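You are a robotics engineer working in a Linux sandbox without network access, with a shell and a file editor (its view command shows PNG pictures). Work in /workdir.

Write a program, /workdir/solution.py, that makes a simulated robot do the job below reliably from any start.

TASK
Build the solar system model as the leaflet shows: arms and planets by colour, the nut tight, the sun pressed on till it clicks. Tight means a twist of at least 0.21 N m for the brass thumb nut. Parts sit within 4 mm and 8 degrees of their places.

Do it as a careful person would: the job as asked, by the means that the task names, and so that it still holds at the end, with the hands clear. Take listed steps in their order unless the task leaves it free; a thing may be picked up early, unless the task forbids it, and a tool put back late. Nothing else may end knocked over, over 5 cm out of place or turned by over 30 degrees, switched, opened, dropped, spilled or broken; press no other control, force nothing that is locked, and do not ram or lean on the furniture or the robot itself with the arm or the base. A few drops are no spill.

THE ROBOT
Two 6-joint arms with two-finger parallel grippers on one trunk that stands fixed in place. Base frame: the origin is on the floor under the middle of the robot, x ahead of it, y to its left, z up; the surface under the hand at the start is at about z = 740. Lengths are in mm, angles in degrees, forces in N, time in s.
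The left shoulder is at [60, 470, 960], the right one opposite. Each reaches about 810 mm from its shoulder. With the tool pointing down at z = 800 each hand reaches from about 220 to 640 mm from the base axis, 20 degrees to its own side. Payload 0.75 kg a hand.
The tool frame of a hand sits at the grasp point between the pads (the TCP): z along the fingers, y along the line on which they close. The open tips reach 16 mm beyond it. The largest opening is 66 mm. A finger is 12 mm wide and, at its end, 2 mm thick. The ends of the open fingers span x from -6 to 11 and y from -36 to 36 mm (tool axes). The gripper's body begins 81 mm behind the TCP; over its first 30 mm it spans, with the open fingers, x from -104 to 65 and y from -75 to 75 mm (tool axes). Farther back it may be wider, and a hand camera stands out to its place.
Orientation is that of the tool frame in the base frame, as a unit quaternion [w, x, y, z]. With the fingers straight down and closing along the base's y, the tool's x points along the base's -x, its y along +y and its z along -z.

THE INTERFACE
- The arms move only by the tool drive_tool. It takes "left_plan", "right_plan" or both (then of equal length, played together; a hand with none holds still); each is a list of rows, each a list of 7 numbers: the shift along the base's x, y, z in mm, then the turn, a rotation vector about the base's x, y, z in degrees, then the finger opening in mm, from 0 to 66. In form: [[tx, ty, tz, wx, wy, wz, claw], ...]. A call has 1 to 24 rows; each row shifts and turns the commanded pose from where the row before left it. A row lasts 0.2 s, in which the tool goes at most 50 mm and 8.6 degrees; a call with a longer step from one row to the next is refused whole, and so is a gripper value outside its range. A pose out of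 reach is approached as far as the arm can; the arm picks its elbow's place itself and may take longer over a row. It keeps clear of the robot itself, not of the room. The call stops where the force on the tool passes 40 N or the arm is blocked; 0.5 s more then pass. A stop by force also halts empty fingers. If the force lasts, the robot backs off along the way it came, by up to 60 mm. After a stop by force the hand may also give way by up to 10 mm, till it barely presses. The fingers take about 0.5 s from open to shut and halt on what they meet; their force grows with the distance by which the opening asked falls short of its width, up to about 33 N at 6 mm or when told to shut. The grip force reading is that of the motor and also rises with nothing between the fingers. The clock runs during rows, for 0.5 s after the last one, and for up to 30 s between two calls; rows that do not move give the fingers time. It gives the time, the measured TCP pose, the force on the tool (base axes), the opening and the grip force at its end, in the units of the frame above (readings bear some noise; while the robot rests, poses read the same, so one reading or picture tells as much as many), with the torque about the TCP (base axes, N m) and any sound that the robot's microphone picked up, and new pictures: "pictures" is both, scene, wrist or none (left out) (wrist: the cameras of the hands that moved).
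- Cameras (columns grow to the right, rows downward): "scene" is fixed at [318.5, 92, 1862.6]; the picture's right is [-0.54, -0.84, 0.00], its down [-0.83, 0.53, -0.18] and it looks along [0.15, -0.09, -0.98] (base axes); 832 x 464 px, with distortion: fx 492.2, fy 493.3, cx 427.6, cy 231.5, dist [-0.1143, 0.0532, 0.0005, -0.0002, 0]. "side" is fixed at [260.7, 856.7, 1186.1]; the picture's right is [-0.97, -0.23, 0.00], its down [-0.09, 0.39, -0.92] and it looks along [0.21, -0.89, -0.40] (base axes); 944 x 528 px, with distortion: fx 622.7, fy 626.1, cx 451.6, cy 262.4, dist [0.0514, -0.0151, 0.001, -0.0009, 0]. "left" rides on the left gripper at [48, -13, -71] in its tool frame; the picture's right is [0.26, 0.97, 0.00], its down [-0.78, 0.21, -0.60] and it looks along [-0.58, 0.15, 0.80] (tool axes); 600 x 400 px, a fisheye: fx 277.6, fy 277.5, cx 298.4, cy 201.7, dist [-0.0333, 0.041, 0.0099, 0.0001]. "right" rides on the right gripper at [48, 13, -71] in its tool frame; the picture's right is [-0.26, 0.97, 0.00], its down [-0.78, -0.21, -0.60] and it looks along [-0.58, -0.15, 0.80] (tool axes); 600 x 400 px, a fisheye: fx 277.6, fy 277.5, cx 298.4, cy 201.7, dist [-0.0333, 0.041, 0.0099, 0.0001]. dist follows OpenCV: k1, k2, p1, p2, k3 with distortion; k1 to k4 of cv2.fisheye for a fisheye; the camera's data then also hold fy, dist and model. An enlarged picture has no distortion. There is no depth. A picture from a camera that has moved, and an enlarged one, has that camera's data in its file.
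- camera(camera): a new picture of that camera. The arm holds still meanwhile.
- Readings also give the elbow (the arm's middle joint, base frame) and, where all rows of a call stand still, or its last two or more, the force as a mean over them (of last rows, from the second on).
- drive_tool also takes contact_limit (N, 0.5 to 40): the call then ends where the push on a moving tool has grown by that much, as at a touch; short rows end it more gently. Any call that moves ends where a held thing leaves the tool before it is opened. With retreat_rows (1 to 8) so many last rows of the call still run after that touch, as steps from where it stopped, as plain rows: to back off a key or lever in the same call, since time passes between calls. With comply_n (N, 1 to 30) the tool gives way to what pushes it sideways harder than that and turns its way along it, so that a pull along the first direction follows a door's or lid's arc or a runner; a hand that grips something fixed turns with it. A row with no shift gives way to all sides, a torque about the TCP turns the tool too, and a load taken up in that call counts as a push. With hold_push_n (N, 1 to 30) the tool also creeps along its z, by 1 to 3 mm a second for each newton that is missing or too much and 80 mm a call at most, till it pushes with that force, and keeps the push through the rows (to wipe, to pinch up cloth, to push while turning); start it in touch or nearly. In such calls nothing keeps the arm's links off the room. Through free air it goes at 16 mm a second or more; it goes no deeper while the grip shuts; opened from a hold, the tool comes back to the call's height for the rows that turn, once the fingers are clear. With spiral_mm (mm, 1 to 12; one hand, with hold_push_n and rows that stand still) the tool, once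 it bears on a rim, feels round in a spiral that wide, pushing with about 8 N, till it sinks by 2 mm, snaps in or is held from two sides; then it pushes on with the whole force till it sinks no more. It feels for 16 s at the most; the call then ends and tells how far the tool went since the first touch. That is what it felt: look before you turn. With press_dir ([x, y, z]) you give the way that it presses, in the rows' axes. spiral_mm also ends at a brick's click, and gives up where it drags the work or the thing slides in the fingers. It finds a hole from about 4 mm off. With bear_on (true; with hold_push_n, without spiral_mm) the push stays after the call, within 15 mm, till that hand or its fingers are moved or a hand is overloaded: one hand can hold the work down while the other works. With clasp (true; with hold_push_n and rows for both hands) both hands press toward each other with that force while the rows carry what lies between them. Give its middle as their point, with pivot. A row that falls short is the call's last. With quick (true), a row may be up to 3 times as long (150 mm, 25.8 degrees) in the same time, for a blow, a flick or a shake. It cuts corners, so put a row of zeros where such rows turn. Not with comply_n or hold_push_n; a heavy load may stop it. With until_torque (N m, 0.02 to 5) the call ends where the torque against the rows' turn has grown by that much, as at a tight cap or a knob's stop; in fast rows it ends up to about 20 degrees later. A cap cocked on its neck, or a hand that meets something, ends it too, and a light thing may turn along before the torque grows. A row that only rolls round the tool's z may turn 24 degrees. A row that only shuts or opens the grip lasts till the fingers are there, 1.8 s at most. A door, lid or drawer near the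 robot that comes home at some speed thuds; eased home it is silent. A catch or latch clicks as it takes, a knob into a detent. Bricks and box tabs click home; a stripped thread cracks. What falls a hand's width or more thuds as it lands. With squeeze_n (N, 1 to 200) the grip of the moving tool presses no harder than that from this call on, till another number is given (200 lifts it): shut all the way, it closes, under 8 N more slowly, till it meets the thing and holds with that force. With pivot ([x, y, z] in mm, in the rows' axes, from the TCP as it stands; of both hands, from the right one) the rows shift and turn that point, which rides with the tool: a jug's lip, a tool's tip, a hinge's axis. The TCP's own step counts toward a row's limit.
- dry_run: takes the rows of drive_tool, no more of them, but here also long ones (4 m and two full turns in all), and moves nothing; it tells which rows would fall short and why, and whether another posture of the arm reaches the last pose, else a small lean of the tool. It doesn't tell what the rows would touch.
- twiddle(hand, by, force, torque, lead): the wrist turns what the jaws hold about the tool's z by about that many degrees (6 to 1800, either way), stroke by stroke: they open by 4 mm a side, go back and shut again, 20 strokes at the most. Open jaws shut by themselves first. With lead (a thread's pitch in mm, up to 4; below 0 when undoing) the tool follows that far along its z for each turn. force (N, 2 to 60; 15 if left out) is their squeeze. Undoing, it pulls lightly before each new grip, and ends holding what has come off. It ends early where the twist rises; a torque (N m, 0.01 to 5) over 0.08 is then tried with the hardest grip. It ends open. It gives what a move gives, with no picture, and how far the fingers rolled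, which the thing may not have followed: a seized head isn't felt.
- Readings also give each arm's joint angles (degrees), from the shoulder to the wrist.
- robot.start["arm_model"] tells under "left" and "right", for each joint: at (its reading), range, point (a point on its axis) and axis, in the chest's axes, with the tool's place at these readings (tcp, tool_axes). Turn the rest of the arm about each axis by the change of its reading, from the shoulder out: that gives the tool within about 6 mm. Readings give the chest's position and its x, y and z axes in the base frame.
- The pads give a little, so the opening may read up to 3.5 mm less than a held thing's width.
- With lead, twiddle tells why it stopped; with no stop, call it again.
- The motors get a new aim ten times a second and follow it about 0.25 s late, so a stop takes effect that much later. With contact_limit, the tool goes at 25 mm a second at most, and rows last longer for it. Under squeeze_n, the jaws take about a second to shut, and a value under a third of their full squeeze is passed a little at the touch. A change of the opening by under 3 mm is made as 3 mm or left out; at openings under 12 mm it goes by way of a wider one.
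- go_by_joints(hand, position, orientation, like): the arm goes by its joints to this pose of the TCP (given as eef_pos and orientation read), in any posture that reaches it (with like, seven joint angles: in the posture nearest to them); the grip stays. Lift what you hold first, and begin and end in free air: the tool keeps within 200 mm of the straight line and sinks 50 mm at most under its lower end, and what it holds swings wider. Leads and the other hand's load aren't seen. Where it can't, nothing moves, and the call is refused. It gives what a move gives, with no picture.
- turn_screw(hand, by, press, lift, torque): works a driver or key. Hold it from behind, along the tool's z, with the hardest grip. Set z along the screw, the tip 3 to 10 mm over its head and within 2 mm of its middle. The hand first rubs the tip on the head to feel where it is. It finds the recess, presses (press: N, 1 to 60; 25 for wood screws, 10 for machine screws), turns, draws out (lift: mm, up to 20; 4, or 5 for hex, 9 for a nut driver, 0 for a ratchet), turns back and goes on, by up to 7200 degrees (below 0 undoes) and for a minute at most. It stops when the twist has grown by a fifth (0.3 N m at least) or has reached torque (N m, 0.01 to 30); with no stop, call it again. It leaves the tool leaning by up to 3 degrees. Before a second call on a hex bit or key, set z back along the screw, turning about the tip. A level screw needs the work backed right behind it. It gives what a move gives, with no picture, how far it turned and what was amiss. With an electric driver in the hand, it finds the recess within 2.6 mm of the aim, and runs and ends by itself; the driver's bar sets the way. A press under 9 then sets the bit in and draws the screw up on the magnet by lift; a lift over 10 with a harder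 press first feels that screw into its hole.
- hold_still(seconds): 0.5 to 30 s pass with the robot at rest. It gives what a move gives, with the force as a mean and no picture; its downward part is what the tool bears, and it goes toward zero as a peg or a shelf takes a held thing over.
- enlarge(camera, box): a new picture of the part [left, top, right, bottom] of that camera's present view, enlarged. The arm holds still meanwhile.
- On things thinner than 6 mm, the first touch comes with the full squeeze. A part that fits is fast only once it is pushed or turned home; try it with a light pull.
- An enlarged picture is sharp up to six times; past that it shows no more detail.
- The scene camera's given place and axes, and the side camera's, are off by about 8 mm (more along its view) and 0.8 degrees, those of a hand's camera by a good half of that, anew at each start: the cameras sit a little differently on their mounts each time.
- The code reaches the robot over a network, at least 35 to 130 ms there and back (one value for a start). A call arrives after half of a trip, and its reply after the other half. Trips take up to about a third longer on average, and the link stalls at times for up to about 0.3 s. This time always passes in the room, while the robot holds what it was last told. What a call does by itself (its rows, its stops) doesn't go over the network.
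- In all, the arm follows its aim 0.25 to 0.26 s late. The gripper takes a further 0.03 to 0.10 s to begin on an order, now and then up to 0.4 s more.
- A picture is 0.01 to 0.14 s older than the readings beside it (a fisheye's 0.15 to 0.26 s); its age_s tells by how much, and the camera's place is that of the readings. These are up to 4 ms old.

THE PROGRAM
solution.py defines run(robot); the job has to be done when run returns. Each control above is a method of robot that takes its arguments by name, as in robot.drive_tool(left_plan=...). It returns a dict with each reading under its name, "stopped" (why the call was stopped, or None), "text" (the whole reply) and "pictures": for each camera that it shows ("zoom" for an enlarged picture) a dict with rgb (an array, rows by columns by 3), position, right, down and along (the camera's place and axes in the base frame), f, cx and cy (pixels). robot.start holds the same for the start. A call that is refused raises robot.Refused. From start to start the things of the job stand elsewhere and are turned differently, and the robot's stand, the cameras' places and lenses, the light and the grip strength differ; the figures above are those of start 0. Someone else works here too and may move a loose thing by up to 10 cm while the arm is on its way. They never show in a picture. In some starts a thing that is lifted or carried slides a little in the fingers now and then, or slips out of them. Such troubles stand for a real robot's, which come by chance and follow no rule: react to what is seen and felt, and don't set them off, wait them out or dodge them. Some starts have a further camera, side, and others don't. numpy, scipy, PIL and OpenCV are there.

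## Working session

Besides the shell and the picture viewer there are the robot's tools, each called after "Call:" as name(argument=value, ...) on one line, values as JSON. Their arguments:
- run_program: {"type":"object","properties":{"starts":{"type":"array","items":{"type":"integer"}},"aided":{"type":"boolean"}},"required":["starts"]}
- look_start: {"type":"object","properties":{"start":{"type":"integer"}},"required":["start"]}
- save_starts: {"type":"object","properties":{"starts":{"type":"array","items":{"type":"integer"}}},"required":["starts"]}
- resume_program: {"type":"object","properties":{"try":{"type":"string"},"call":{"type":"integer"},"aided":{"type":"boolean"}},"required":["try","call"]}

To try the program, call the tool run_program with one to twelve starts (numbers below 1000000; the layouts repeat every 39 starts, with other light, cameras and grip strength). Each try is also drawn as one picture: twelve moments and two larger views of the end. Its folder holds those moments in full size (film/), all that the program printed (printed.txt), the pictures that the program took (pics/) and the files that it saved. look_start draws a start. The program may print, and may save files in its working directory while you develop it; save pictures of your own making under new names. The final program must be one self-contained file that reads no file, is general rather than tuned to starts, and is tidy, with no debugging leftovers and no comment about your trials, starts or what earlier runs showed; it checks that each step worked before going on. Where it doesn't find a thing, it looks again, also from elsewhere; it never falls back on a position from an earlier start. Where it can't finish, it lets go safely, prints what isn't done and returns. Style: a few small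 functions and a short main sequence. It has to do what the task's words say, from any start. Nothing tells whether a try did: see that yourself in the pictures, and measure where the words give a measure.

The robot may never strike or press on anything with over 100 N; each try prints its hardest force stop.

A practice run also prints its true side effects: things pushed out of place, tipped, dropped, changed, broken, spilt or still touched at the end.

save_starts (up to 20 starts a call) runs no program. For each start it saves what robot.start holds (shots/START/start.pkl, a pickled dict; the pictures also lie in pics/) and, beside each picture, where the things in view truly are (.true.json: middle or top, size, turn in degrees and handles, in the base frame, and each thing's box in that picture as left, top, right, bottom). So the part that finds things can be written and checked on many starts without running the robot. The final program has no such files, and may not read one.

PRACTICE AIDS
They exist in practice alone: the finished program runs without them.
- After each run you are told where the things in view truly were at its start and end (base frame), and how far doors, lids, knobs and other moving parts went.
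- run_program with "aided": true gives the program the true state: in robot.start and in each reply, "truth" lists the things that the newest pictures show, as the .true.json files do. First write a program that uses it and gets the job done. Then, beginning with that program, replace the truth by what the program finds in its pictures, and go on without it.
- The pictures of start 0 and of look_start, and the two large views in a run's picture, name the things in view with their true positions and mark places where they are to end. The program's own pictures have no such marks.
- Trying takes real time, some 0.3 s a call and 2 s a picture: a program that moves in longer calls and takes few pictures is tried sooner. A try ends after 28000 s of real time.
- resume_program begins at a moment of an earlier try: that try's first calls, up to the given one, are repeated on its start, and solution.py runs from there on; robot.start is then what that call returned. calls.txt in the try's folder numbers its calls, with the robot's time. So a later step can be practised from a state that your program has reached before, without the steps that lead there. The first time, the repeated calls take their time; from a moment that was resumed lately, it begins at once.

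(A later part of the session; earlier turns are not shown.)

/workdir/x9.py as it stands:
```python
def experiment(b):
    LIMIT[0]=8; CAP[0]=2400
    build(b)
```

```bash
cd /workdir && wc -l src/*.py dev.py x9.py x10.py && cat src/a_math.py src/b_colour.py src/b_vision.py
```

```text
   134 src/a_math.py
    58 src/b_colour.py
   228 src/b_vision.py
    81 src/c_fit.py
   207 src/d_find.py
   138 src/e_parts.py
   251 src/f_hand.py
    56 src/g_bench.py
   224 src/h_plan.py
   208 src/i_look.py
   296 src/j_skills.py
   124 src/k_site.py
   112 src/l_nut.py
    96 src/m_main.py
    67 dev.py
     3 x9.py
    43 x10.py
  2326 total
import copy
from collections import namedtuple

import cv2
import numpy as np
from scipy.linalg import block_diag
from scipy.ndimage import gaussian_filter
from scipy.spatial import ConvexHull
from scipy.spatial.distance import cdist
from scipy.spatial.transform import Rotation

# ---------------------------------------------------------------- geometry
X, Y, Z = np.eye(3)


def unit(v):
    v = np.asarray(v, float)
    return v / np.maximum(np.linalg.norm(v, axis=-1, keepdims=True), 1e-9)


def norm(v):
    return float(np.linalg.norm(v))


def rot(v):
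    """Rotation matrix of a rotation vector in degrees."""
    return cv2.Rodrigues(np.radians(np.asarray(v, float)))[0]


def rotvec(R):
    return Rotation.from_matrix(R[:3, :3]).as_rotvec(degrees=True)


def pose(p=(0, 0, 0), R=np.eye(3)):
    T = np.eye(4)
    T[:3, :3], T[:3, 3] = R, p
    return T


def poses(p, R):
    """Many poses at once."""
    T = np.tile(np.eye(4), (len(R), 1, 1))
    T[:, :3, :3], T[:, :3, 3] = R, p
    return T


def turn(v):
    return pose(R=rot(v))


def inv(T):
    return pose(-T[:3, :3].T @ T[:3, 3], T[:3, :3].T)


def at(T, points):
    return np.asarray(points, float) @ T[:3, :3].T + T[:3, 3]


def axes(z, x):
    """Right-handed frame with this z axis and its x axis as near to x as can be."""
    z = unit(z)
    y = unit(np.cross(z, x))
    return np.stack(np.broadcast_arrays(np.cross(y, z), y, z), -1)


def heading(degrees):
    return np.array([np.cos(np.radians(degrees)), np.sin(np.radians(degrees)), 0.])


def bearing(v):
    return float(np.degrees(np.arctan2(v[1], v[0])))


def angle(a, b):
    return np.degrees(np.arccos(np.clip((unit(a) * unit(b)).sum(-1), -1, 1)))


def wrap(degrees):
    return (degrees + 180.) % 360. - 180.


def nudge(T, d):
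    """T shifted by d[:3] and turned about its own origin by d[3:], both in the outer frame's axes."""
    return pose(T[:3, 3] + d[:3], rot(d[3:6]) @ T[:3, :3])


def gap_between(A, B):
    """The nudge that takes pose A to pose B."""
    return np.r_[B[:3, 3] - A[:3, 3], rotvec(B[:3, :3] @ A[:3, :3].T)]


# ---------------------------------------------------------------- kinematics
SIDE = {'left': -1, 'right': 1}
UPPER, FORE, HAND, ELBOW_SET = 305.9, 300., 199.6, 11.31
Q_LOW = np.array([-120, -95, 22, -165, 10, -171.])
Q_HIGH = np.array([120, 68, 150, 165, 122, 171.])


def shoulder(hand):
    return np.array([60., -470. * SIDE[hand], 960.])


def links(hand, q, flaws=[np.eye(4)] * 6):
    """The frames of the six joints and of the tool; flaws shift and turn each joint out of its place."""
    s, T, frames = SIDE[hand], pose(shoulder(hand)), []
    turns = (s * q[0] * Z, (q[1] + ELBOW_SET) * Y, (q[2] - ELBOW_SET) * Y, s * q[3] * Z, q[4] * Y, s * q[5] * Z)
    for flaw, turned, length in zip(flaws, turns, (0, UPPER, FORE, 0, 0, HAND)):
        frames.append(T @ flaw @ turn(turned))
        T = frames[-1] @ pose(length * Z)
    return frames + [T]


def forward(hand, q):
    return links(hand, q)[-1]


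def inverse(hand, T):
    """Joint angles for tool poses, with the elbow up and the wrist not flipped; the arm is stretched for those out of reach."""
    s = SIDE[hand]
    x, y, z = np.moveaxis(T[..., :3, 3] - HAND * T[..., :3, 2] - shoulder(hand), -1, 0)
    c = np.clip((x * x + y * y + z * z - UPPER ** 2 - FORE ** 2) / (2 * UPPER * FORE), -1, 1)
    swing, bend = np.arctan2(y, x), np.arccos(c)
    lift = np.arctan2(np.hypot(x, y), z) - np.arctan2(FORE * np.sin(bend), UPPER + FORE * c)
    back = Rotation.from_euler('zy', -np.stack([swing, lift + bend], -1).reshape(-1, 2)).as_matrix()
    M = back.reshape(T[..., :3, :3].shape) @ T[..., :3, :3]
    q = [s * swing, lift, bend, s * np.arctan2(M[..., 1, 2], M[..., 0, 2]), np.arccos(np.clip(M[..., 2, 2], -1, 1)),
         s * np.arctan2(M[..., 2, 1], -M[..., 2, 0])]
    return np.degrees(np.stack(q, -1)) + [0, -ELBOW_SET, ELBOW_SET, 0, 0, 0]


def strain(q):
    """How awkward postures are: the nearer a joint is to its limit the more, and infinitely so beyond it."""
    room = np.minimum(q - Q_LOW, Q_HIGH - q)
    return np.where(room.min(-1) > 0, 2 * np.exp(-np.abs(room) / 9).sum(-1), np.inf)


# ---------------------------------------------------------------- colours
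# Each paint: its colour in good light, how much it may gleam, and how common it is in a picture.
PAINTS = {
    'table': ((196, 183, 160), .02, 8), 'wood': ((216, 180, 122), .02, 8), 'black': ((34, 33, 33), .02, 2),
    'floor': ((150, 75, 48), .03, 1), 'navy': ((34, 44, 92), .06, 1), 'brass': ((160, 118, 22), .03, 1),
    'brown': ((140, 82, 46), .02, 1), 'sun': ((236, 168, 20), .03, 1), 'grey': ((120, 120, 126), .15, 1),
    'white': ((222, 218, 216), .08, 1), 'blue': ((32, 82, 172), .15, 1), 'red': ((190, 34, 40), .15, 1),
    'orange': ((226, 114, 46), .15, 1), 'yellow': ((212, 180, 48), .15, 1), 'teal': ((36, 160, 154), .15, 1),
    'purple': ((112, 60, 170), .15, 1), 'hole': ((44, 34, 20), .0, .2), 'stone': ((134, 131, 128), .1, .3),
    'rust': ((178, 54, 38), .1, .5), 'amber': ((208, 126, 50), .05, .5), 'gold': ((200, 164, 44), .08, .5)}
PAINT = {name: i for i, name in enumerate([*PAINTS, 'unknown'])}
UNKNOWN = PAINT['unknown']
PALE = [PAINT[name] for name in ('grey', 'white', 'stone')]
BINS = np.array([72, 72, 14])
RANDOM = np.random.default_rng(0)


def tint(rgb):
    """Red and blue against green, and the brightness, all as logarithms."""
    logs = np.log(rgb + 6.)
    return np.stack([logs[..., 0] - logs[..., 1], logs[..., 2] - logs[..., 1], logs.max(-1)], -1)


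def colour_cell(rgb):
    t = tint(rgb)
    place = np.concatenate([.5 + np.arcsinh(t[..., :2] / .3) / 6, (t[..., 2:] - 2.8) / 2.8], -1)
    return np.clip(place * BINS, 0, BINS - 1).astype(np.int32) @ np.array([BINS[1] * BINS[2], BINS[2], 1], np.int32)


def paint_beliefs(n=100000):
    """For each paint and each cell of the colour space: the belief that a pixel shows that paint, where it is looked for."""
    odds = []
    for colour, gleam, _ in PAINTS.values():
        shade = np.exp(RANDOM.triangular(-2.6, -.1, .7, (n, 1)))
        white = shade * RANDOM.exponential(1, (n, 1)) * RANDOM.choice([.006, gleam, 4 * gleam], (n, 1), p=[.67, .25, .08])
        light = shade * (np.array(colour) / 255 * RANDOM.normal(1, .022, (n, 3))) ** 2.2 + white
        rgb = np.clip(255 * light ** (1 / 2.2) + RANDOM.normal(0, 1.5, (n, 3)), 0, 255)
        counts = np.bincount(colour_cell(rgb), minlength=BINS.prod()).reshape(BINS) / n
        odds.append((.9 * gaussian_filter(counts, .6) + .1 * gaussian_filter(counts, (2.5, 2.5, 1))).ravel())
    odds, weight = np.array(odds), np.array([[paint[2]] for paint in PAINTS.values()])
    beliefs = 6 * odds / ((odds * weight).sum(0) + (6 - weight) * odds + 1e-5)
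    return np.vstack([beliefs, 0 * beliefs[0]]).astype(np.float32)


BELIEF = paint_beliefs()


def white_balance(rgb, cast):
    """The colour cast of a picture, told from the table in it; the cast given is kept where little of the table shows."""
    t = tint(rgb[::4, ::4].reshape(-1, 3))
    t = t[(t[:, 2] > 4.5) & (t[:, 2] < 5.5), :2] - tint(np.array(PAINTS['table'][0]))[:2]
    found = cast
    for width in (.06, .04, .03):
        near = np.exp(-.5 * ((t - found) ** 2).sum(1) / width ** 2)
        found = (near @ t + 300 * cast) / (near.sum() + 300)
    return found


# ---------------------------------------------------------------- pictures
class View:
    """A picture with its lens and the pose T of its camera (x right, y down, z along the view)."""

    def __init__(self, picture, cast=np.zeros(2)):
        self.rgb = cv2.GaussianBlur(picture['rgb'].astype(np.float32), (0, 0), .9)
        self.cast = white_balance(self.rgb, cast)
        self.cells = colour_cell(self.rgb * np.exp(-np.insert(self.cast, 1, 0)).astype(np.float32))
        self.size = np.array(self.rgb.shape[1::-1])
        self.f = np.array([picture['f'], picture.get('fy', picture['f'])])
        self.c = np.array([picture['cx'], picture['cy']])
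        self.lens, self.k = picture.get('model'), picture.get('dist')
        self.T = self.told = pose(picture['position'], axes(picture['along'], picture['right']))
        self.hiders, self.slack = [], .7

    def shifted(self, pixels):
        view = copy.copy(self)
        view.c = self.c + pixels
        return view

    def behind(self, solids):
        view = copy.copy(self)
        view.hiders = self.hiders + solids
        return view

    def pixels(self, points):
        p = at(inv(self.T), points)
        xy = p[..., :2] / np.maximum(p[..., 2:], 1.)
        r = np.maximum(np.linalg.norm(xy, axis=-1, keepdims=True), 1e-9)
        return xy * self._bend(r) / r * self.f + self.c

    def rays(self, pixels):
        xy = (np.asarray(pixels, float) - self.c) / self.f
        r = np.maximum(np.linalg.norm(xy, axis=-1, keepdims=True), 1e-9)
        table = np.tan(np.linspace(0, 1.45, 400))
        xy = xy / r * (np.interp(r, self._bend(table), table) if self.lens else r)
        return unit(np.concatenate([xy, np.ones_like(r)], -1)) @ self.T[:3, :3].T

    def _bend(self, r):
        if self.lens == 'fisheye':
            t = np.arctan(r)
            return t * (1 + sum(k * t ** (2 * i + 2) for i, k in enumerate(self.k)))
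        if self.lens:
            s = np.minimum(r, 1.2) ** 2
            return r * (1 + self.k[0] * s + self.k[1] * s * s)
        return r

    def on_level(self, pixels, z):
        d = self.rays(pixels)
        return self.T[:3, 3] + d * (z - self.T[2, 3]) / np.minimum(d[..., 2:], -1e-3)

    def cell(self, pixels):
        u, v = np.moveaxis(np.clip(pixels + .5, 0, self.size - 1).astype(int), -1, 0)
        return self.cells[v, u]

    def inside(self, pixels, margin=2):
        return ((pixels > margin) & (pixels < self.size - 1 - margin)).all(-1)


def sample(image, pixels):
    """Values of an image at an array of sub-pixel places."""
    flat = pixels.reshape(-1, 2).astype(np.float32)
    padded = np.pad(flat, ((0, 1024 - len(flat) % 1024), (0, 0))).reshape(-1, 1024, 2)
    out = cv2.remap(image, padded, None, cv2.INTER_LINEAR, borderMode=cv2.BORDER_REPLICATE)
    return out.reshape(-1, *image.shape[2:])[:len(flat)].reshape(pixels.shape[:-1] + image.shape[2:])


# ---------------------------------------------------------------- solids
class Solid:
    """A box, an upright cylinder or a ball, with its half sizes, in the frame T of a part."""

    def __init__(self, kind, T, half, colour):
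        self.kind, self.T, self.half, self.colour = kind, T, np.array(half, float), colour

    def moved(self, T):
        solid = copy.copy(self)
        solid.T = T @ self.T
        return solid

    def hit(self, eye, rays):
        """Distance to the first hit of each ray (inf for a miss), and the surface normal there."""
        o, d, h = at(inv(self.T), eye), rays @ self.T[:3, :3], self.half
        d = np.where(np.abs(d) < 1e-9, 1e-9, d)
        near, far = np.minimum((-h - o) / d, (h - o) / d), np.maximum((-h - o) / d, (h - o) / d)
        curved = {'box': 0, 'rod': 2, 'ball': 3}[self.kind]
        if curved:
            a, b = (d[:, :curved] ** 2).sum(1), d[:, :curved] @ o[:curved]
            square = b * b - a * (o[:curved] @ o[:curved] - h[0] ** 2)
            root = np.sqrt(np.maximum(square, 0))
            near[:, :curved] = np.where(square > 0, (-b - root) / a, 1e9)[:, None]
            far[:, :curved] = ((-b + root) / a)[:, None]
        t, face = near.max(1), near.argmax(1)
        normal = -np.sign(d) * np.eye(3)[face]
        if curved:
            radial = (o + d * t[:, None]) * (np.arange(3) < curved) / h[0]
            normal = np.where((face < curved)[:, None], radial, normal)
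        return np.where((t < far.min(1)) & (t > 0), t, np.inf), normal @ self.T[:3, :3].T

    def distance(self, points):
        p = np.abs(at(inv(self.T), points))
        if self.kind == 'ball':
            return np.linalg.norm(p, axis=-1) - self.half[0]
        if self.kind == 'rod':
            p = np.stack([np.hypot(p[..., 0], p[..., 1]), p[..., 2]], -1)
        out = p - self.half[-p.shape[-1]:]
        return np.linalg.norm(np.maximum(out, 0), axis=-1) + np.minimum(out.max(-1), 0)

    def edges(self, eye, step):
        """Points and tangents, about a step apart, on all lines that may show as edges from the eye."""
        o, h = at(inv(self.T), eye), self.half
        lines, circles = [], []
        if self.kind == 'box':
            for i in range(3):
                a, b, c = np.roll(np.diag(h), -i, 0)
                lines += [(s * b + t * c, a) for s in (-1, 1) for t in (-1, 1) if h[i] > .2 and (h[2] > .2 or i == 2 or (s, t)[1 - i] > 0)]
        elif self.kind == 'rod':
            circles = [(s * h[2] * Z, h[0], np.eye(3)) for s in ((-1, 1) if h[2] > .2 else (1,))]
            if h[2] > .2 and norm(o[:2]) > 1.1 * h[0]:
                spread = np.degrees(np.arccos(h[0] / norm(o[:2])))
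                lines = [(h[0] * heading(bearing(o) + s * spread), h[2] * Z) for s in (-1, 1)]
        elif norm(o) > h[0]:
            k = (h[0] / norm(o)) ** 2
            circles = [(o * k, h[0] * np.sqrt(1 - k), axes(o, [.3, .5, .8]))]
        P, D = [np.zeros((0, 3))], [np.zeros((0, 3))]
        for middle, reach in lines:
            n = int(np.clip(2 * norm(reach) / step, 2, 40))
            P.append(middle + ((np.arange(n) + 1.) / (n + 1) * 2 - 1)[:, None] * reach)
            D.append(np.tile(unit(reach), (n, 1)))
        for middle, radius, R in circles:
            t = np.linspace(0, 2 * np.pi, int(np.clip(6.3 * radius / step, 10, 90)), endpoint=False)[:, None]
            P.append(middle + radius * (np.cos(t) * R[:, 0] + np.sin(t) * R[:, 1]))
            D.append(np.cos(t) * R[:, 1] - np.sin(t) * R[:, 0])
        return at(self.T, np.vstack(P)), np.vstack(D) @ self.T[:3, :3].T


class Hull(Solid):
    """The convex hull of some corners."""

    def __init__(self, corners, colour):
        middle = corners.mean(0)
        super().__init__('hull', pose(middle), np.abs(corners - middle).max(0), colour)
        planes = np.unique(ConvexHull(corners - middle).equations.round(4), axis=0)
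        self.normals, self.offsets = planes[:, :3], planes[:, 3]

    def hit(self, eye, rays):
        slope = rays @ self.T[:3, :3] @ self.normals.T + 1e-12
        t = -(self.normals @ at(inv(self.T), eye) + self.offsets) / slope
        near, far = np.where(slope < 0, t, -np.inf), np.where(slope > 0, t, np.inf).min(1)
        t = near.max(1)
        return np.where((t < far) & (t > 0), t, np.inf), self.normals[near.argmax(1)] @ self.T[:3, :3].T

    def distance(self, points):
        return (at(inv(self.T), points) @ self.normals.T + self.offsets).max(-1)


class Room:
    """Solids to keep clear of."""

    def __init__(self, solids):
        self.solids = [s for s in solids if s.half[2] > .2]
        self.middles = np.array([s.T[:3, 3] for s in self.solids])
        self.bounds = np.array([norm(s.half) for s in self.solids])

    def clearance(self, points, radii, far):
        """The least distance between the solids and balls about the points; told up to far."""
        near = cdist(self.middles, points) - radii - self.bounds[:, None] < far
        return min([far] + [(self.solids[i].distance(points[near[i]]) - radii[near[i]]).min() for i in np.flatnonzero(near.any(1))])


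def box(low, high, colour, T=np.eye(4)):
    low, high = np.array(low, float), np.array(high, float)
    return Solid('box', T @ pose((low + high) / 2), (high - low) / 2, colour)


def rod(radius, z0, z1, colour, x=0., y=0.):
    return Solid('rod', pose([x, y, (z0 + z1) / 2]), [radius, radius, (z1 - z0) / 2], colour)


def ball(radius, z, colour):
    return Solid('ball', pose([0, 0, z]), [radius] * 3, colour)


def placed(solids, T):
    return [s.moved(T) for s in solids]


def cast(solids, eye, rays):
    """Which solid each ray meets first (-1 for none), how far off, and the normal there."""
    offsets = np.array([s.T[:3, 3] for s in solids]) - eye
    wide = (offsets ** 2).sum(1) - (offsets @ rays.T).max(1, initial=0) ** 2 > [s.half @ s.half for s in solids]
    hits = [(np.full(len(rays), np.inf), rays) if missed else s.hit(eye, rays) for s, missed in zip(solids, wide)]
    t = np.array([h[0] for h in hits])
    first, rows = t.argmin(0), np.arange(len(rays))
    depth = t[first, rows]
    return np.where(np.isfinite(depth), first, -1), depth, np.array([h[1] for h in hits])[first, rows]


def paints_seen(solids, first, normals):
    """The paints that rays meet. Grey and white take the colour of the light from the table where they do not face up."""
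    paints = np.array([PAINT[s.colour] for s in solids] + [UNKNOWN])[first]
    return np.where(np.isin(paints, PALE) & (normals[:, 2] < .45), UNKNOWN, paints)


def outline(view, solids, T, hiders=(), spacing=7.):
    """The edges of a part at pose T that show in a view: points in the part's frame, their pixels,
    normals in the picture, and the colours on the near and the far side of each normal."""
    eye, world = view.T[:3, 3], placed(solids, T)
    found = [s.edges(eye, spacing * norm(s.T[:3, 3] - eye) / view.f[0]) for s in world]
    P, D = (np.vstack([f[i] for f in found]) for i in (0, 1))
    owner = np.repeat(np.arange(len(world)), [len(f[0]) for f in found])
    uv = view.pixels(P)
    along = view.pixels(P + .1 * D) - uv
    keep = view.inside(uv, 4) & ((P - eye) @ view.T[:3, 2] > 20)
    keep &= np.linalg.norm(along, axis=1) > .025 * view.f[0] / np.linalg.norm(P - eye, axis=1)
    P, uv, owner, n = P[keep], uv[keep], owner[keep], unit(along[keep]) @ [[0, 1], [-1, 0]]
    world = world + list(hiders) + view.hiders
    reach = np.linalg.norm(P - eye, axis=1)
    (i, di, ni), (j, dj, nj) = (cast(world, eye, view.rays(uv + s * .6 * n)) for s in (-1, 1))
    di, dj = np.minimum(di, 1e5), np.minimum(dj, 1e5)
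    slack = 1.5 + 4 * reach / view.f[0]
    own = ((i == owner) | (j == owner)) & (np.minimum(di, dj) > reach - slack - 2)
    a, b = paints_seen(world, i, ni), paints_seen(world, j, nj)
    colours = np.array([s.colour for s in world] + [''])
    differ = (colours[i] != colours[j]) | ((ni * nj).sum(1) < .7) | (np.abs(di - dj) > 2 * slack + 2)
    keep = own & differ
    return at(inv(T), P[keep]), uv[keep], n[keep], a[keep], b[keep]
```

```bash
cd /workdir && cat src/c_fit.py src/d_find.py src/e_parts.py
```

```text
# ---------------------------------------------------------------- fitting a part to its edges
def edge_score(near, far, a, b):
    """How well the colour cells on the two sides of a place speak for an edge between the paints a and b."""
    a, b = a[:, None], b[:, None]
    contrast = np.maximum(BELIEF[a, near] - BELIEF[a, far], BELIEF[b, far] - BELIEF[b, near])
    crease = np.where(a == UNKNOWN, .6, np.minimum(BELIEF[a, near], BELIEF[a, far]))
    return np.clip(.15 + np.where(a == b, .75 * crease, 1.5 * contrast), .1, 1)


def scan(view, uv, n, a, b, reach):
    """Along each normal, the offsets and strengths of the three likeliest places of its edge."""
    s = np.arange(-reach - 3, reach + 4.)
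    line = uv[:, None] + s[:, None] * n[:, None]
    side = (n @ [[0, 1], [-1, 0]])[:, None]
    c = sum(sample(view.rgb, line + k * side) for k in (-1.5, 0, 1.5)) / 3
    step = np.linalg.norm(c[:, 2:] - c[:, :-2], axis=2)
    before, here, after = step[:, 1:-3], step[:, 2:-2], step[:, 3:-1]
    offset = s[3:-3] + np.clip((before - after) / np.minimum(2 * (before - 2 * here + after), -1e-6), -.5, .5)
    strength = here ** 2 / (here ** 2 + (5 + .05 * c[:, 3:-3].mean(2)) ** 2) * ((here >= before) & (here > after))
    cells = view.cell(line)
    strength = strength * edge_score(cells[:, :-6], cells[:, 6:], a, b) * view.inside(line[:, 3:-3])
    best = np.argsort(-strength, axis=1)[:, :3]
    return np.take_along_axis(offset, best, 1), np.take_along_axis(strength, best, 1)


def slide(view, solids, T, hiders, reach):
    """T shifted across the line of sight to where the outline matches best, within reach (mm)."""
    P, uv, n, a, b = outline(view, solids, T, hiders, 12.)
    if len(P) < 8:
        return T, 0.
    middle = at(T, P.mean(0))
    distance = norm(middle - view.T[:3, 3])
    radius = reach * view.f[0] / distance
    step = max(2., radius / 16)
    g = np.arange(-int(radius / step), int(radius / step) + 1) * step
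    shifts = np.array([(u, v) for u in g for v in g if np.hypot(u, v) <= radius])
    image = cv2.GaussianBlur(view.rgb, (0, 0), step / 2)
    places = uv[:, None] + shifts
    near, far = (sample(image, places + s * step * n[:, None]) for s in (-1, 1))
    d = np.linalg.norm(far - near, axis=2)
    score = d / (d + 10 + .1 * (near + far).mean(2)) * edge_score(*(view.cell(places + s * step * n[:, None]) for s in (-1, 1)), a, b) * view.inside(places)
    score = score.mean(0) * (1 - .15 * (shifts ** 2).sum(1) / radius ** 2)
    ray = view.rays(view.pixels(middle) + shifts[score.argmax()])
    return pose(T[:3, 3] + view.T[:3, 3] + distance * ray - middle, T[:3, :3]), float(score.max())


def matches(view, solids, T, hiders, reach):
    """A part's edges near pose T in a view: the offsets and strengths of the picture's edges beside them,
    and how each moves with a nudge of the pose and with a shift of the picture."""
    P, uv, n, a, b = outline(view, solids, T, hiders)
    moves = [((view.pixels(at(nudge(T, d), P)) - uv) * n).sum(1) / .01 for d in .01 * np.eye(6)]
    return (*scan(view, uv, n, a, b, reach), np.column_stack(moves), n)


def fit(views, solids, T, prior, hiders=(), reaches=(10, 7, 4, 3), about=None):
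    """The pose near T that lays a part's outline on the edges in the views, each of which may be off by its slack.
    prior is the covariance of the pose about T. Returns the pose, its covariance, the share of the outline found,
    and the views as shifted."""
    about, size = T if about is None else about, 6 + 2 * len(views)
    slack = [view.slack * view.f[0] / norm(view.T[:3, 3] - T[:3, 3]) for view in views]
    stiffness = np.linalg.inv(block_diag(prior, np.diag(np.repeat(slack, 2) ** 2)))
    shift = np.zeros((len(views), 2))
    for reach in reaches:
        seen = [matches(view.shifted(s), solids, T, hiders, reach) for view, s in zip(views, shift)]
        offset, strength, moves = (np.vstack([m[i] for m in seen]) for i in range(3))
        J, step = np.hstack([moves, block_diag(*[m[3] for m in seen])]), np.zeros(size)
        pull = stiffness @ np.r_[gap_between(T, about), -shift.ravel()]
        for sigma in np.maximum(reach / np.array([1.5, 2, 2, 3, 3, 4, 4]), 1):
            w = strength * np.exp(-.5 * ((offset - (J @ step)[:, None]) / sigma) ** 2)
            w /= (w.sum(1, keepdims=True) + .12) * (sigma ** 2 + 5)
            H = stiffness + (J.T * w.sum(1)) @ J
            step = np.linalg.solve(H, pull + J.T @ (w * offset).sum(1))
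        T, shift = nudge(T, step), shift + step[6:].reshape(-1, 2)
    found = (strength * np.exp(-.5 * ((offset - (J @ step)[:, None]) / 1.5) ** 2)).max(1)
    return T, np.linalg.inv(H)[:6, :6], found.sum() / (len(found) + 3), [v.shifted(s) for v, s in zip(views, shift)]


def spread(mm, degrees):
    return np.diag(np.r_[np.broadcast_to(mm, 3), np.broadcast_to(degrees, 3)] ** 2.)


# ---------------------------------------------------------------- finding a part anywhere in a picture
Match = namedtuple('Match', 'T score plain', defaults=[True])  # a pose, how well it fits, and whether a ball's stem shows plainly
WAYS = unit([(np.sqrt(1 - z * z) * np.cos(2.4 * i), np.sqrt(1 - z * z) * np.sin(2.4 * i), z) for i, z in enumerate(np.linspace(-1, 1, 2500))])


def cloud(solids, low, high, n):
    """n random points whose distance from the surface of the solids lies between low (inside) and high (outside)."""
    points = np.vstack([at(s.T, RANDOM.uniform(-1, 1, (int(40 * n * s.half.max() ** .5), 3)) * (s.half + max(high, 0)))
                        for s in solids])
    depth = np.min([s.distance(points) for s in solids], 0)
    return RANDOM.permutation(points[(depth > low) & (depth < high)])[:n]


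def glance(views, part, guesses):
    """A quick score for each of many poses: the part's paints inside it, none around it, and resting on the table."""
    points = np.einsum('nij,kj->nki', guesses[:, :3, :3], np.vstack([part.core, part.halo])) + guesses[:, None, :3, 3]
    paints = np.r_[part.core_paints, [PAINT[part.colour]] * len(part.halo)]
    weights = np.r_[np.full(len(part.core), 1 / len(part.core)), np.full(len(part.halo), -.5 / len(part.halo))]
    score = 0.
    for view in views:
        uv = view.pixels(points)
        score = score + (BELIEF[paints, view.cell(uv)] * view.inside(uv)) @ weights / len(views)
    lowest = points[:, :len(part.core), 2].min(1) - TABLE
    return score - .01 * np.maximum(-lowest - 2, 0) - .001 * np.maximum(lowest - 14, 0)


def spots(view, part, where, count):
    """Places on the table's level under each patch of the part's colour that is of a likely size."""
    count, label, stats, middles = cv2.connectedComponentsWithStats((BELIEF[PAINT[part.colour]][view.cells] > .5).view(np.uint8))
    places = view.on_level(middles, TABLE + 20)
    area = stats[:, 4] * (np.linalg.norm(places - view.T[:3, 3], axis=1) / view.f[0]) ** 2 / part.area
    likely = np.abs(np.log(area + 1e-9)) + 9 * ~where(places)
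    return [RANDOM.choice(np.argwhere(label == i)[:, ::-1], 600) for i in np.argsort(likely)[:count] if i and likely[i] < 2.3]


def seeds(view, part, pixels):
    """Random resting poses of the part that each cover one of the pixels: on the table or a board, or less often higher up."""
    n = len(pixels)
    R = Rotation.from_rotvec(RANDOM.uniform(0, 2 * np.pi, (n, 1)) * Z).as_matrix() @ RANDOM.choice(part.rests, n)
    core = np.einsum('nij,kj->nki', R, part.core[part.core_paints == PAINT[part.colour]])
    point = core[np.arange(n), RANDOM.integers(0, core.shape[1], n)]
    height = TABLE + RANDOM.uniform(1, RANDOM.choice([13, 13, 28, 55], n)) + point[:, 2] - core[..., 2].min(1)
    return poses(view.on_level(pixels, height[:, None]) - point, R)


def distinct(part, guesses, scores, count, apart=15):
    """The best-scoring poses that differ from one another."""
    marks = np.einsum('nij,kj->nki', guesses[:, :3, :3], part.marks) + guesses[:, None, :3, 3]
    chosen, scores = [], scores.copy()
    while len(chosen) < count and scores.max() > -1:
        chosen.append(scores.argmax())
        scores[np.linalg.norm(marks - marks[chosen[-1]], axis=2).max(1) < apart] = -1
    return guesses[chosen]


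def climb(views, part, guesses):
    """Each pose improved by random steps of falling size; returns the poses and their scores."""
    n, tries = len(guesses), 30
    for size in (1, 1, .7, .7, .5, .5, .35, .25):
        step = RANDOM.normal(0, size, (n, tries, 6)) * (RANDOM.random((n, tries, 6)) < .5) * (np.arange(tries) > 0)[:, None]
        turns = Rotation.from_rotvec((step[..., 3:] * part.wobble).reshape(-1, 3), degrees=True).as_matrix()
        trial = np.repeat(guesses @ pose(part.middle), tries, 0)
        trial[:, :3, 3] += 4 * step[..., :3].reshape(-1, 3)
        trial[:, :3, :3] = trial[:, :3, :3] @ turns
        trial = trial @ pose(-part.middle)
        scores = glance(views, part, trial).reshape(n, tries)
        guesses = trial.reshape(n, tries, 4, 4)[np.arange(n), scores.argmax(1)]
    return guesses, scores.max(1)


def overlap(views, part, T, hiders=()):
    """How well the part's paints in the views cover its drawing at pose T and no more, from 0 to 1."""
    both, either = 0., 1e-6
    for view in views:
        uv = view.pixels(at(T, part.halo))
        low, high = uv.min(0), uv.max(0)
        low, high = low - .15 * (high - low).max(), high + .15 * (high - low).max()
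        grid = np.stack(np.meshgrid(*np.linspace(low, high, 60).T), -1).reshape(-1, 2)
        grid = grid[view.inside(grid)]
        if len(grid):
            world = placed(part.solids, T) + list(hiders) + view.hiders
            first, _, normals = cast(world, view.T[:3, 3], view.rays(grid))
            paints, cells = paints_seen(world, first, normals), view.cell(grid)
            own = (first < len(part.solids)) & (paints != UNKNOWN)
            both += BELIEF[paints[own], cells[own]].sum()
            either += own.sum() + (BELIEF[PAINT[part.colour], cells[first < 0]] ** 2).sum()
    return both / either


def about_middle(part, T, mm, degrees):
    """Covariance of a pose that may be off by so much at the part's middle, and turned about it."""
    J = np.eye(6)
    J[:3, 3:] = np.radians(np.cross(np.eye(3), T[:3, :3] @ part.middle))
    return J @ spread(mm, degrees) @ J.T


def reaches(views, T, mm):
    """How many pixels far to look for edges in each round of a fit that may begin so many mm off."""
    first = np.clip(max(mm * v.f[0] / norm(v.T[:3, 3] - T[:3, 3]) for v in views), 4, 24)
    return np.geomspace(first, 3, 3 + int(first / 6)).round()


def refine(views, part, T, prior, hiders=(), reach=2.):
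    """The part's outline fitted to the views from within reach (mm)."""
    T, _, share, views = fit(views, part.solids, T, prior, hiders, reaches(views, T, reach))
    return Match(T, share * overlap(views, part, T, hiders))


def edge_field(view, blur):
    """A view's edges as vectors at twice the angle of their normals, each as long as the edge is plain."""
    across, down = (cv2.Sobel(np.log(view.rgb + 25), -1, i, 1 - i) for i in (1, 0))
    xx, xy, yy = (across * across).sum(2), (across * down).sum(2), (down * down).sum(2)
    return cv2.GaussianBlur(np.dstack([xx - yy, 2 * xy]) / (xx + yy + .025)[..., None], (0, 0), blur)


def stem_signs(view, part, centre, ways, hiders):
    """For each way in which a ball's stem may point, how well a view shows it there: edges along its sides and round its end,
    its colour where it stands out from the ball, and its dark bore."""
    radius, stem, eye = part.solids[0].half[0], part.solids[1].half[0], view.T[:3, 3]
    ends, scale = centre - part.foot[2] * ways, view.f[0] / norm(centre - eye)
    side, open_end = unit(np.cross(ways, eye - ends)), (ways * unit(eye - ends)).sum(1) > .3
    t = np.radians(np.arange(0, 360, 30))[:, None, None]
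    out = np.cos(t) * np.cross(side, ways) + np.sin(t) * side
    axis = np.array([ends - back * ways for back in (1.5, 4.5, 7.5, 10.5)])

    def seen(points):
        rays, far = unit(points - eye), np.linalg.norm(points - eye, axis=-1)
        depth = cast([part.solids[0].moved(pose(centre)), *hiders, *view.hiders], eye, rays.reshape(-1, 3))[1]
        uv = view.pixels(points)
        return uv, (depth.reshape(far.shape) > far - 1.5) & view.inside(uv), np.linalg.norm(np.cross(rays, centre - eye), axis=-1) - radius

    points = np.vstack([ends + stem * out, axis + stem * side, axis - stem * side])
    uv, shows, off_ball = seen(points)
    d = (view.pixels(points + np.vstack([np.cross(ways, out), [ways] * 8])) - uv) / scale
    field = sample(edge_field(view, .55 * scale), uv)
    edges = (field[..., 0] * (d[..., 1] ** 2 - d[..., 0] ** 2) - 2 * field[..., 1] * d[..., 0] * d[..., 1]) - .05
    signs = (edges * shows * (np.abs(off_ball) > 1.2)).sum(0)
    uv, shows, off_ball = seen(np.vstack([axis + stem / 2 * side, axis - stem / 2 * side]))
    colour = (1.5 * np.sqrt(BELIEF[PAINT[part.colour], view.cell(uv)]) - 1) * (.3 if PAINT[part.colour] in PALE else 1)
    signs += (colour * shows * (off_ball > 1)).sum(0)
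    uv, shows, _ = seen(np.vstack([[ends], ends + .75 * stem * out[::3]]))
    light = np.log(sample(view.rgb, uv).sum(-1) + 30)
    return signs + 6 * np.clip(light[1:].min(0) - light[0] - .15, -.5, .5) * (open_end & shows.all(0))


def aim_stem(views, part, match, hiders, expected=None):
    """A ball's match, turned so that its stem points the way that the views show; the pose expected gets the benefit of a doubt."""
    if not part.stemmed:
        return match
    T = match.T
    shifted = fit(views, part.solids, T, spread(.01, .01), hiders, (3,))[3]
    signs = sum(stem_signs(view, part, T[:3, 3], WAYS, hiders) for view in shifted)
    odds = signs - 2 * np.maximum(TABLE - T[2, 3] + part.foot[2] * WAYS[:, 2], 0)
    if expected is not None:
        odds += 4 * np.exp(-(angle(WAYS, -expected[:3, 2]) / 18) ** 2)
    best = odds.argmax()
    lead = min(signs[best], odds[best] - odds[angle(WAYS, WAYS[best]) > 25].max())
    if lead <= 2 and expected is not None:
        best = (odds - 99 * (angle(WAYS, -expected[:3, 2]) > 25)).argmax()
    off = angle(WAYS[best], -T[:3, 2])
    note('stem', part.name, signs[best], lead, off)
    if off > 5:
        T = nudge(T, np.r_[0, 0, 0, off * unit(np.cross(WAYS[best], T[:3, 2]))])
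        match = refine(views, part, T, about_middle(part, T, 1, 4), hiders, 1.)
    return match._replace(plain=lead > 2)


def variants(views, part, T, hiders):
    """The likeliest poses that leave the part's main solid where it is, told by its lesser solids."""
    guesses = T @ pose(part.middle) @ part.spins @ pose(-part.middle)
    lesser = part.solids[0].distance(part.core) > 1
    points = (np.einsum('nij,kj->nki', guesses[:, :3, :3], part.core[lesser]) + guesses[:, None, :3, 3]).reshape(-1, 3)
    paints, scores = np.tile(part.core_paints[lesser], len(guesses)), -.3 * np.maximum(TABLE - 3 - points[:, 2], 0)
    for view in views:
        eye, uv = view.T[:3, 3], view.pixels(points)
        first, depth, _ = cast(placed(part.solids[:1], T) + list(hiders) + view.hiders, eye, unit(points - eye))
        shows = (depth > np.linalg.norm(points - eye, axis=1)) & ((first != 0) | (paints != PAINT[part.colour]))
        scores += (BELIEF[paints, view.cell(uv)] - .35) * shows * view.inside(uv)
    scores = scores.reshape(len(guesses), -1).sum(1) / (20 * len(views)) + .03 * guesses[:, 2, 2]
    return distinct(part, guesses, np.maximum(scores, -.99), 3)


def best_fits(views, part, guesses, hiders, count=2):
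    """The best pose of the part near each of so many of the likeliest guesses, with its score; the best comes first."""
    guesses, scores = climb(views, part, distinct(part, guesses, glance(views, part, guesses), 5 * count, 25))
    found = []
    for T in distinct(part, guesses, scores, count, 25):
        T = fit(views, part.solids[:1], T, about_middle(part, T, 4, 12), hiders, reaches(views, T, 3.))[0]
        found.append(max((refine(views, part, T, about_middle(part, T, 3, 15), hiders) for T in variants(views, part, T, hiders)),
                         key=lambda match: match.score))
    return sorted(found, key=lambda match: -match.score)


def find(views, part, where, hiders=(), count=2):
    """The likeliest poses of a part in the views among the places allowed."""
    guesses = [seeds(view, part, pixels) for view in views for pixels in spots(view, part, where, count + 3)]
    return best_fits(views, part, np.vstack(guesses), hiders, count) if guesses else []


def track(views, part, T, prior, hiders=()):
    """The pose of a part that is thought to be at T, but may have slid or turned by much more than the prior says."""
    near = refine(views, part, T, prior, hiders, 3.)
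    guesses = np.array([nudge(T, step) for step in RANDOM.multivariate_normal(np.zeros(6), 25 * prior, 800)])
    far = best_fits(views, part, guesses, hiders)[0]
    return far if far.score > 1.2 * near.score + .02 else near


# ---------------------------------------------------------------- the parts
TABLE, BOARD = 740., 10.
HUB_TOP, POST_TOP, SOCKET_RING, BAR, PEG, PIN, BOSS, NUT = 40., 108., 31., 10., 15., 14., 22., 14.
PROUD = {'nut': 7.5, 'sun': 1.}  # how far over their seats these parts stay until they are screwed or pressed down
PLANETS = {  # colour of the arm and of the ball, length of the arm, radius of the ball; in their order round the base
    'mercury': ('grey', 'stone', 53, 9), 'venus': ('white', 'white', 66, 12), 'earth': ('blue', 'blue', 79, 12.5),
    'mars': ('red', 'rust', 92, 10.5), 'jupiter': ('orange', 'amber', 107, 23), 'saturn': ('yellow', 'gold', 123, 19),
    'uranus': ('teal', 'teal', 139, 16), 'neptune': ('purple', 'purple', 155, 15.5)}

# Where a part can be gripped: between two of its points, so wide, closing along the axes marked, with the fingers leaning
# so freely from its upright, and with that point so far along the fingers (from the deepest hold to the slightest).
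Handle = namedtuple('Handle', 'start end width closing lean depths cost')


class Part:
    """A part's shape, the ways in which it may rest and be gripped, its seat in the model and where it is now.
    It goes down on to its seat by its stroke. Its crown is the level and the gap at which fingertips can press on it."""

    def __init__(self, name, kind, solids, handles=(), rests=((0, 0, 0),), on=None, seat=np.eye(4), stroke=0., crown=None):
        self.name, self.kind, self.solids, self.colour = name, kind, solids, solids[0].colour
        self.handles, self.rests, self.on, self.seat = handles, np.array([rot(r) for r in rests]), on, seat
        self.stroke, self.crown, self.proud, self.stemmed = stroke, crown, PROUD.get(kind, 0.), kind in ('ball', 'sun')
        self.carrier, self.local, self.grasp, self.grasps, self.misses = None, None, None, [], []
        self.foot = min(s.T[2, 3] - s.half[2] for s in solids) * Z
        painted = [s for s in solids if s.colour != 'unknown']
        cores = [cloud([s], -2.5, -min(.8, s.half[2] / 2), 50 if s is solids[0] else 12) for s in painted]
        for hole in solids[-1:] * (kind in ('ring', 'nut')):
            cores[0] = cores[0][np.hypot(*cores[0][:, :2].T) > hole.half[0] + 1]
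        self.core = np.vstack(cores)
        self.core_paints = np.repeat([PAINT[s.colour] for s in painted], [len(c) for c in cores])
        self.halo, self.skin = cloud(solids, 3, 6, 60), cloud(solids, -.5, 0, 240)
        self.middle, half = solids[0].T[:3, 3], solids[0].half
        self.size = np.linalg.norm(self.skin - self.middle, axis=1).max()
        self.area = 3.5 * half[0] * half[1]
        self.marks = self.middle + np.diag([half[0] * (kind in ('arm', 'base')), 0, 30])
        self.spins = spins(kind)
        self.wobble = np.minimum(250 / np.array([max(half[1:]), max(half[::2]), max(half[:2])]), 15)

    @property
    def T(self):
        return self.carrier.T @ self.local if self.carrier else self.local

    @property
    def centre(self):
        return at(self.T, self.middle)

    @property
    def goal(self):
        return self.on.T @ self.seat

    @property
    def seated(self):
        return self.carrier is self.on

    def turned(self, A, B):
        """By how many degrees two poses of the part differ, in the ways that show."""
        return norm(rotvec(inv(A) @ B)) if self.kind == 'arm' else angle(A[:3, 2], B[:3, 2])

    def offset(self, goal):
        """How far the part's foot is from where it is at the goal."""
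        return at(self.T, self.foot) - at(goal, self.foot)

    def rise(self, goal):
        """How high the part stands over its goal; infinitely high if it is not in line with it."""
        offset = self.offset(goal)
        return offset[2] if norm(offset[:2]) < 5.5 and offset[2] > -5 and self.turned(self.T, goal) < 20 else np.inf

    def put(self, T, carrier=None):
        """Notes the part's pose, and the hand or the part that it moves with."""
        self.carrier, self.local = carrier, inv(carrier.T) @ T if carrier else T


def spins(kind):
    """Turns about a part's middle that leave its main solid as it is."""
    if kind == 'arm':
        return np.array([turn(flip * Z) @ turn(roll * X) for flip in (0, 180) for roll in range(0, 360, 15)])
    if kind in ('ball', 'sun'):
        return np.array([turn(tilt * heading(way)) for tilt in range(0, 180, 12)
                         for way in np.arange(0, 360, 12 / np.sin(np.radians(tilt + .1)))])
    return np.array([turn(way * Z) for way in (range(0, 360, 5) if kind == 'base' else [0])])


def make_base():
    solids = [rod(79.2, 0, 18, 'navy'), rod(46, 18, HUB_TOP, 'wood'), rod(3.8, HUB_TOP, POST_TOP - 1.5, 'unknown')]
    for i, (colour, *_) in enumerate(PLANETS.values()):
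        solids += placed([box([-5.28, -5.28, HUB_TOP], [5.28, 5.28, HUB_TOP + .05], 'hole', pose(SOCKET_RING * X)),
                          rod(10.07, 18, 18.05, colour, 61.45)], turn(45 * i * Z))
    return Part('base', 'base', solids, [Handle(64 * Z, 72 * Z, 8, X + Y, .4, (6, 10), 0)])


def make_arm(name, colour, length, base, index):
    solids = [box([-5.8, -5.85, 0], [length - 6.2, 5.85, 9.8], colour), box([-5, -5, -15], [5, 5, 0], colour),
              rod(2.75, 9.8, 23.5, 'brass', length - 12)]
    near, far = np.array([2, 0, BAR / 2]), np.array([length - 14, 0, BAR / 2])
    handles = [Handle(near, near + 22 * X, 12, Y, .4, (10.5, 14), 0), Handle(near, far, 12, Y, .6, (10.5, 14), .2),
               Handle(near, far, BAR, Z, 1, (10.5, 14), .2), Handle(-9 * Z, -11 * Z, 10, X, 9, (10.5, 14), 1)]
    return Part(name + ' arm', 'arm', solids, handles, [(0, 0, 0), (0, 5, 0), (90, 0, 0), (-90, 0, 0)],
                base, turn(45 * index * Z) @ pose([SOCKET_RING, 0, HUB_TOP]), PEG, (BAR, 2))


def make_ball(name, kind, colour, radius, stem, length, on, foot, stroke, more=()):
    reach = radius + length
    lying = np.degrees(np.arccos(radius / np.hypot(reach, stem)) + np.arctan2(stem, reach))
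    solids = [ball(radius - .4, 0, colour), rod(stem, -reach, -.8 * radius, colour), *more]
    handles = [Handle(0 * Z, 0 * Z, 2 * radius, X + Y + .1 * Z, .6, (5, 9), 0)] * 3
    handles += [Handle((4 - reach) * Z, (8 - reach) * Z, 2 * stem, X + Y, 9, (9, 13), .5)]
    return Part(name, kind, solids, handles, [(0, 0, 0), (0, 0, 0), (lying, 0, 0), (lying, 0, 0), (115, 0, 0), (160, 0, 0)],
                on, pose(foot + reach * Z), stroke, (.9 * radius, .85 * radius))


def make_parts():
    base = make_base()
    parts = [base]
    for i, (name, (colour, paint, length, radius)) in enumerate(PLANETS.items()):
        arm = make_arm(name, colour, length, base, i)
        ledge = [rod(21.5, -5, -2, paint)] * (name == 'saturn')
        parts += [arm, make_ball(name, 'ball', paint, radius, 6.1, 15.4, arm, [length - 12, 0, BAR], PIN, ledge)]
    clamp = HUB_TOP + BAR
    parts += [make_ball('sun', 'sun', 'sun', 28.4, 7.9, 11.9, base, (POST_TOP - 12) * Z, 13),
              Part('clamp disc', 'disc', [rod(39.5, 0, 3.5, 'navy'), rod(11, 3.5, BOSS, 'navy'), rod(4.3, BOSS, BOSS + .05, 'unknown')],
                   [Handle(13 * Z, 15 * Z, 22, X + Y, .3, (8, 11), 0)], on=base, seat=pose(clamp * Z), stroke=POST_TOP - clamp, crown=(3.5, 40)),
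              Part('nut', 'nut', [rod(14.7, 4, NUT, 'brass'), rod(8.7, 0, 4, 'brass'), rod(4.1, NUT, NUT + .05, 'unknown')],
                   [Handle(9 * Z, 9 * Z, 29.4, X + Y, 0, (9, 10), 0)], on=base, seat=pose((clamp + BOSS) * Z), stroke=POST_TOP - clamp - BOSS),
              Part('ring', 'ring', [rod(29, 0, 4, 'brown'), rod(19.5, 4, 4.05, 'unknown')],
                   [Handle(2 * Z, 2 * Z, 58, X + Y, .15, (12, 14), 0)], seat=pose(-2 * Z), stroke=16, crown=(4, 46))]
    parts = {part.name: part for part in parts}
    parts['ring'].on = parts['saturn']
    return parts


def make_boards():
    """The board with blocks that the arms come on, and the one with pegs for the planets."""
    rows, slab = (120, 40, -40, -120), box([-165, -130, 0], [165, 130, BOARD], 'wood')
    blocks = [box([x - 11, y - 4, BOARD], [x + 11, y + 4, BOARD + 15], 'wood') for x, ys in zip(rows, (62, 21, 75, 5)) for y in (ys, -115)]
    pegs = [rod(2.7, BOARD, BOARD + 12, 'wood', x, y) for x, y in [(x, y) for x in rows for y in (85, 0)] + [(-40, -85)]]
    return [Part('board', 'board', [slab, *fittings]) for fittings in (blocks, pegs)]
```

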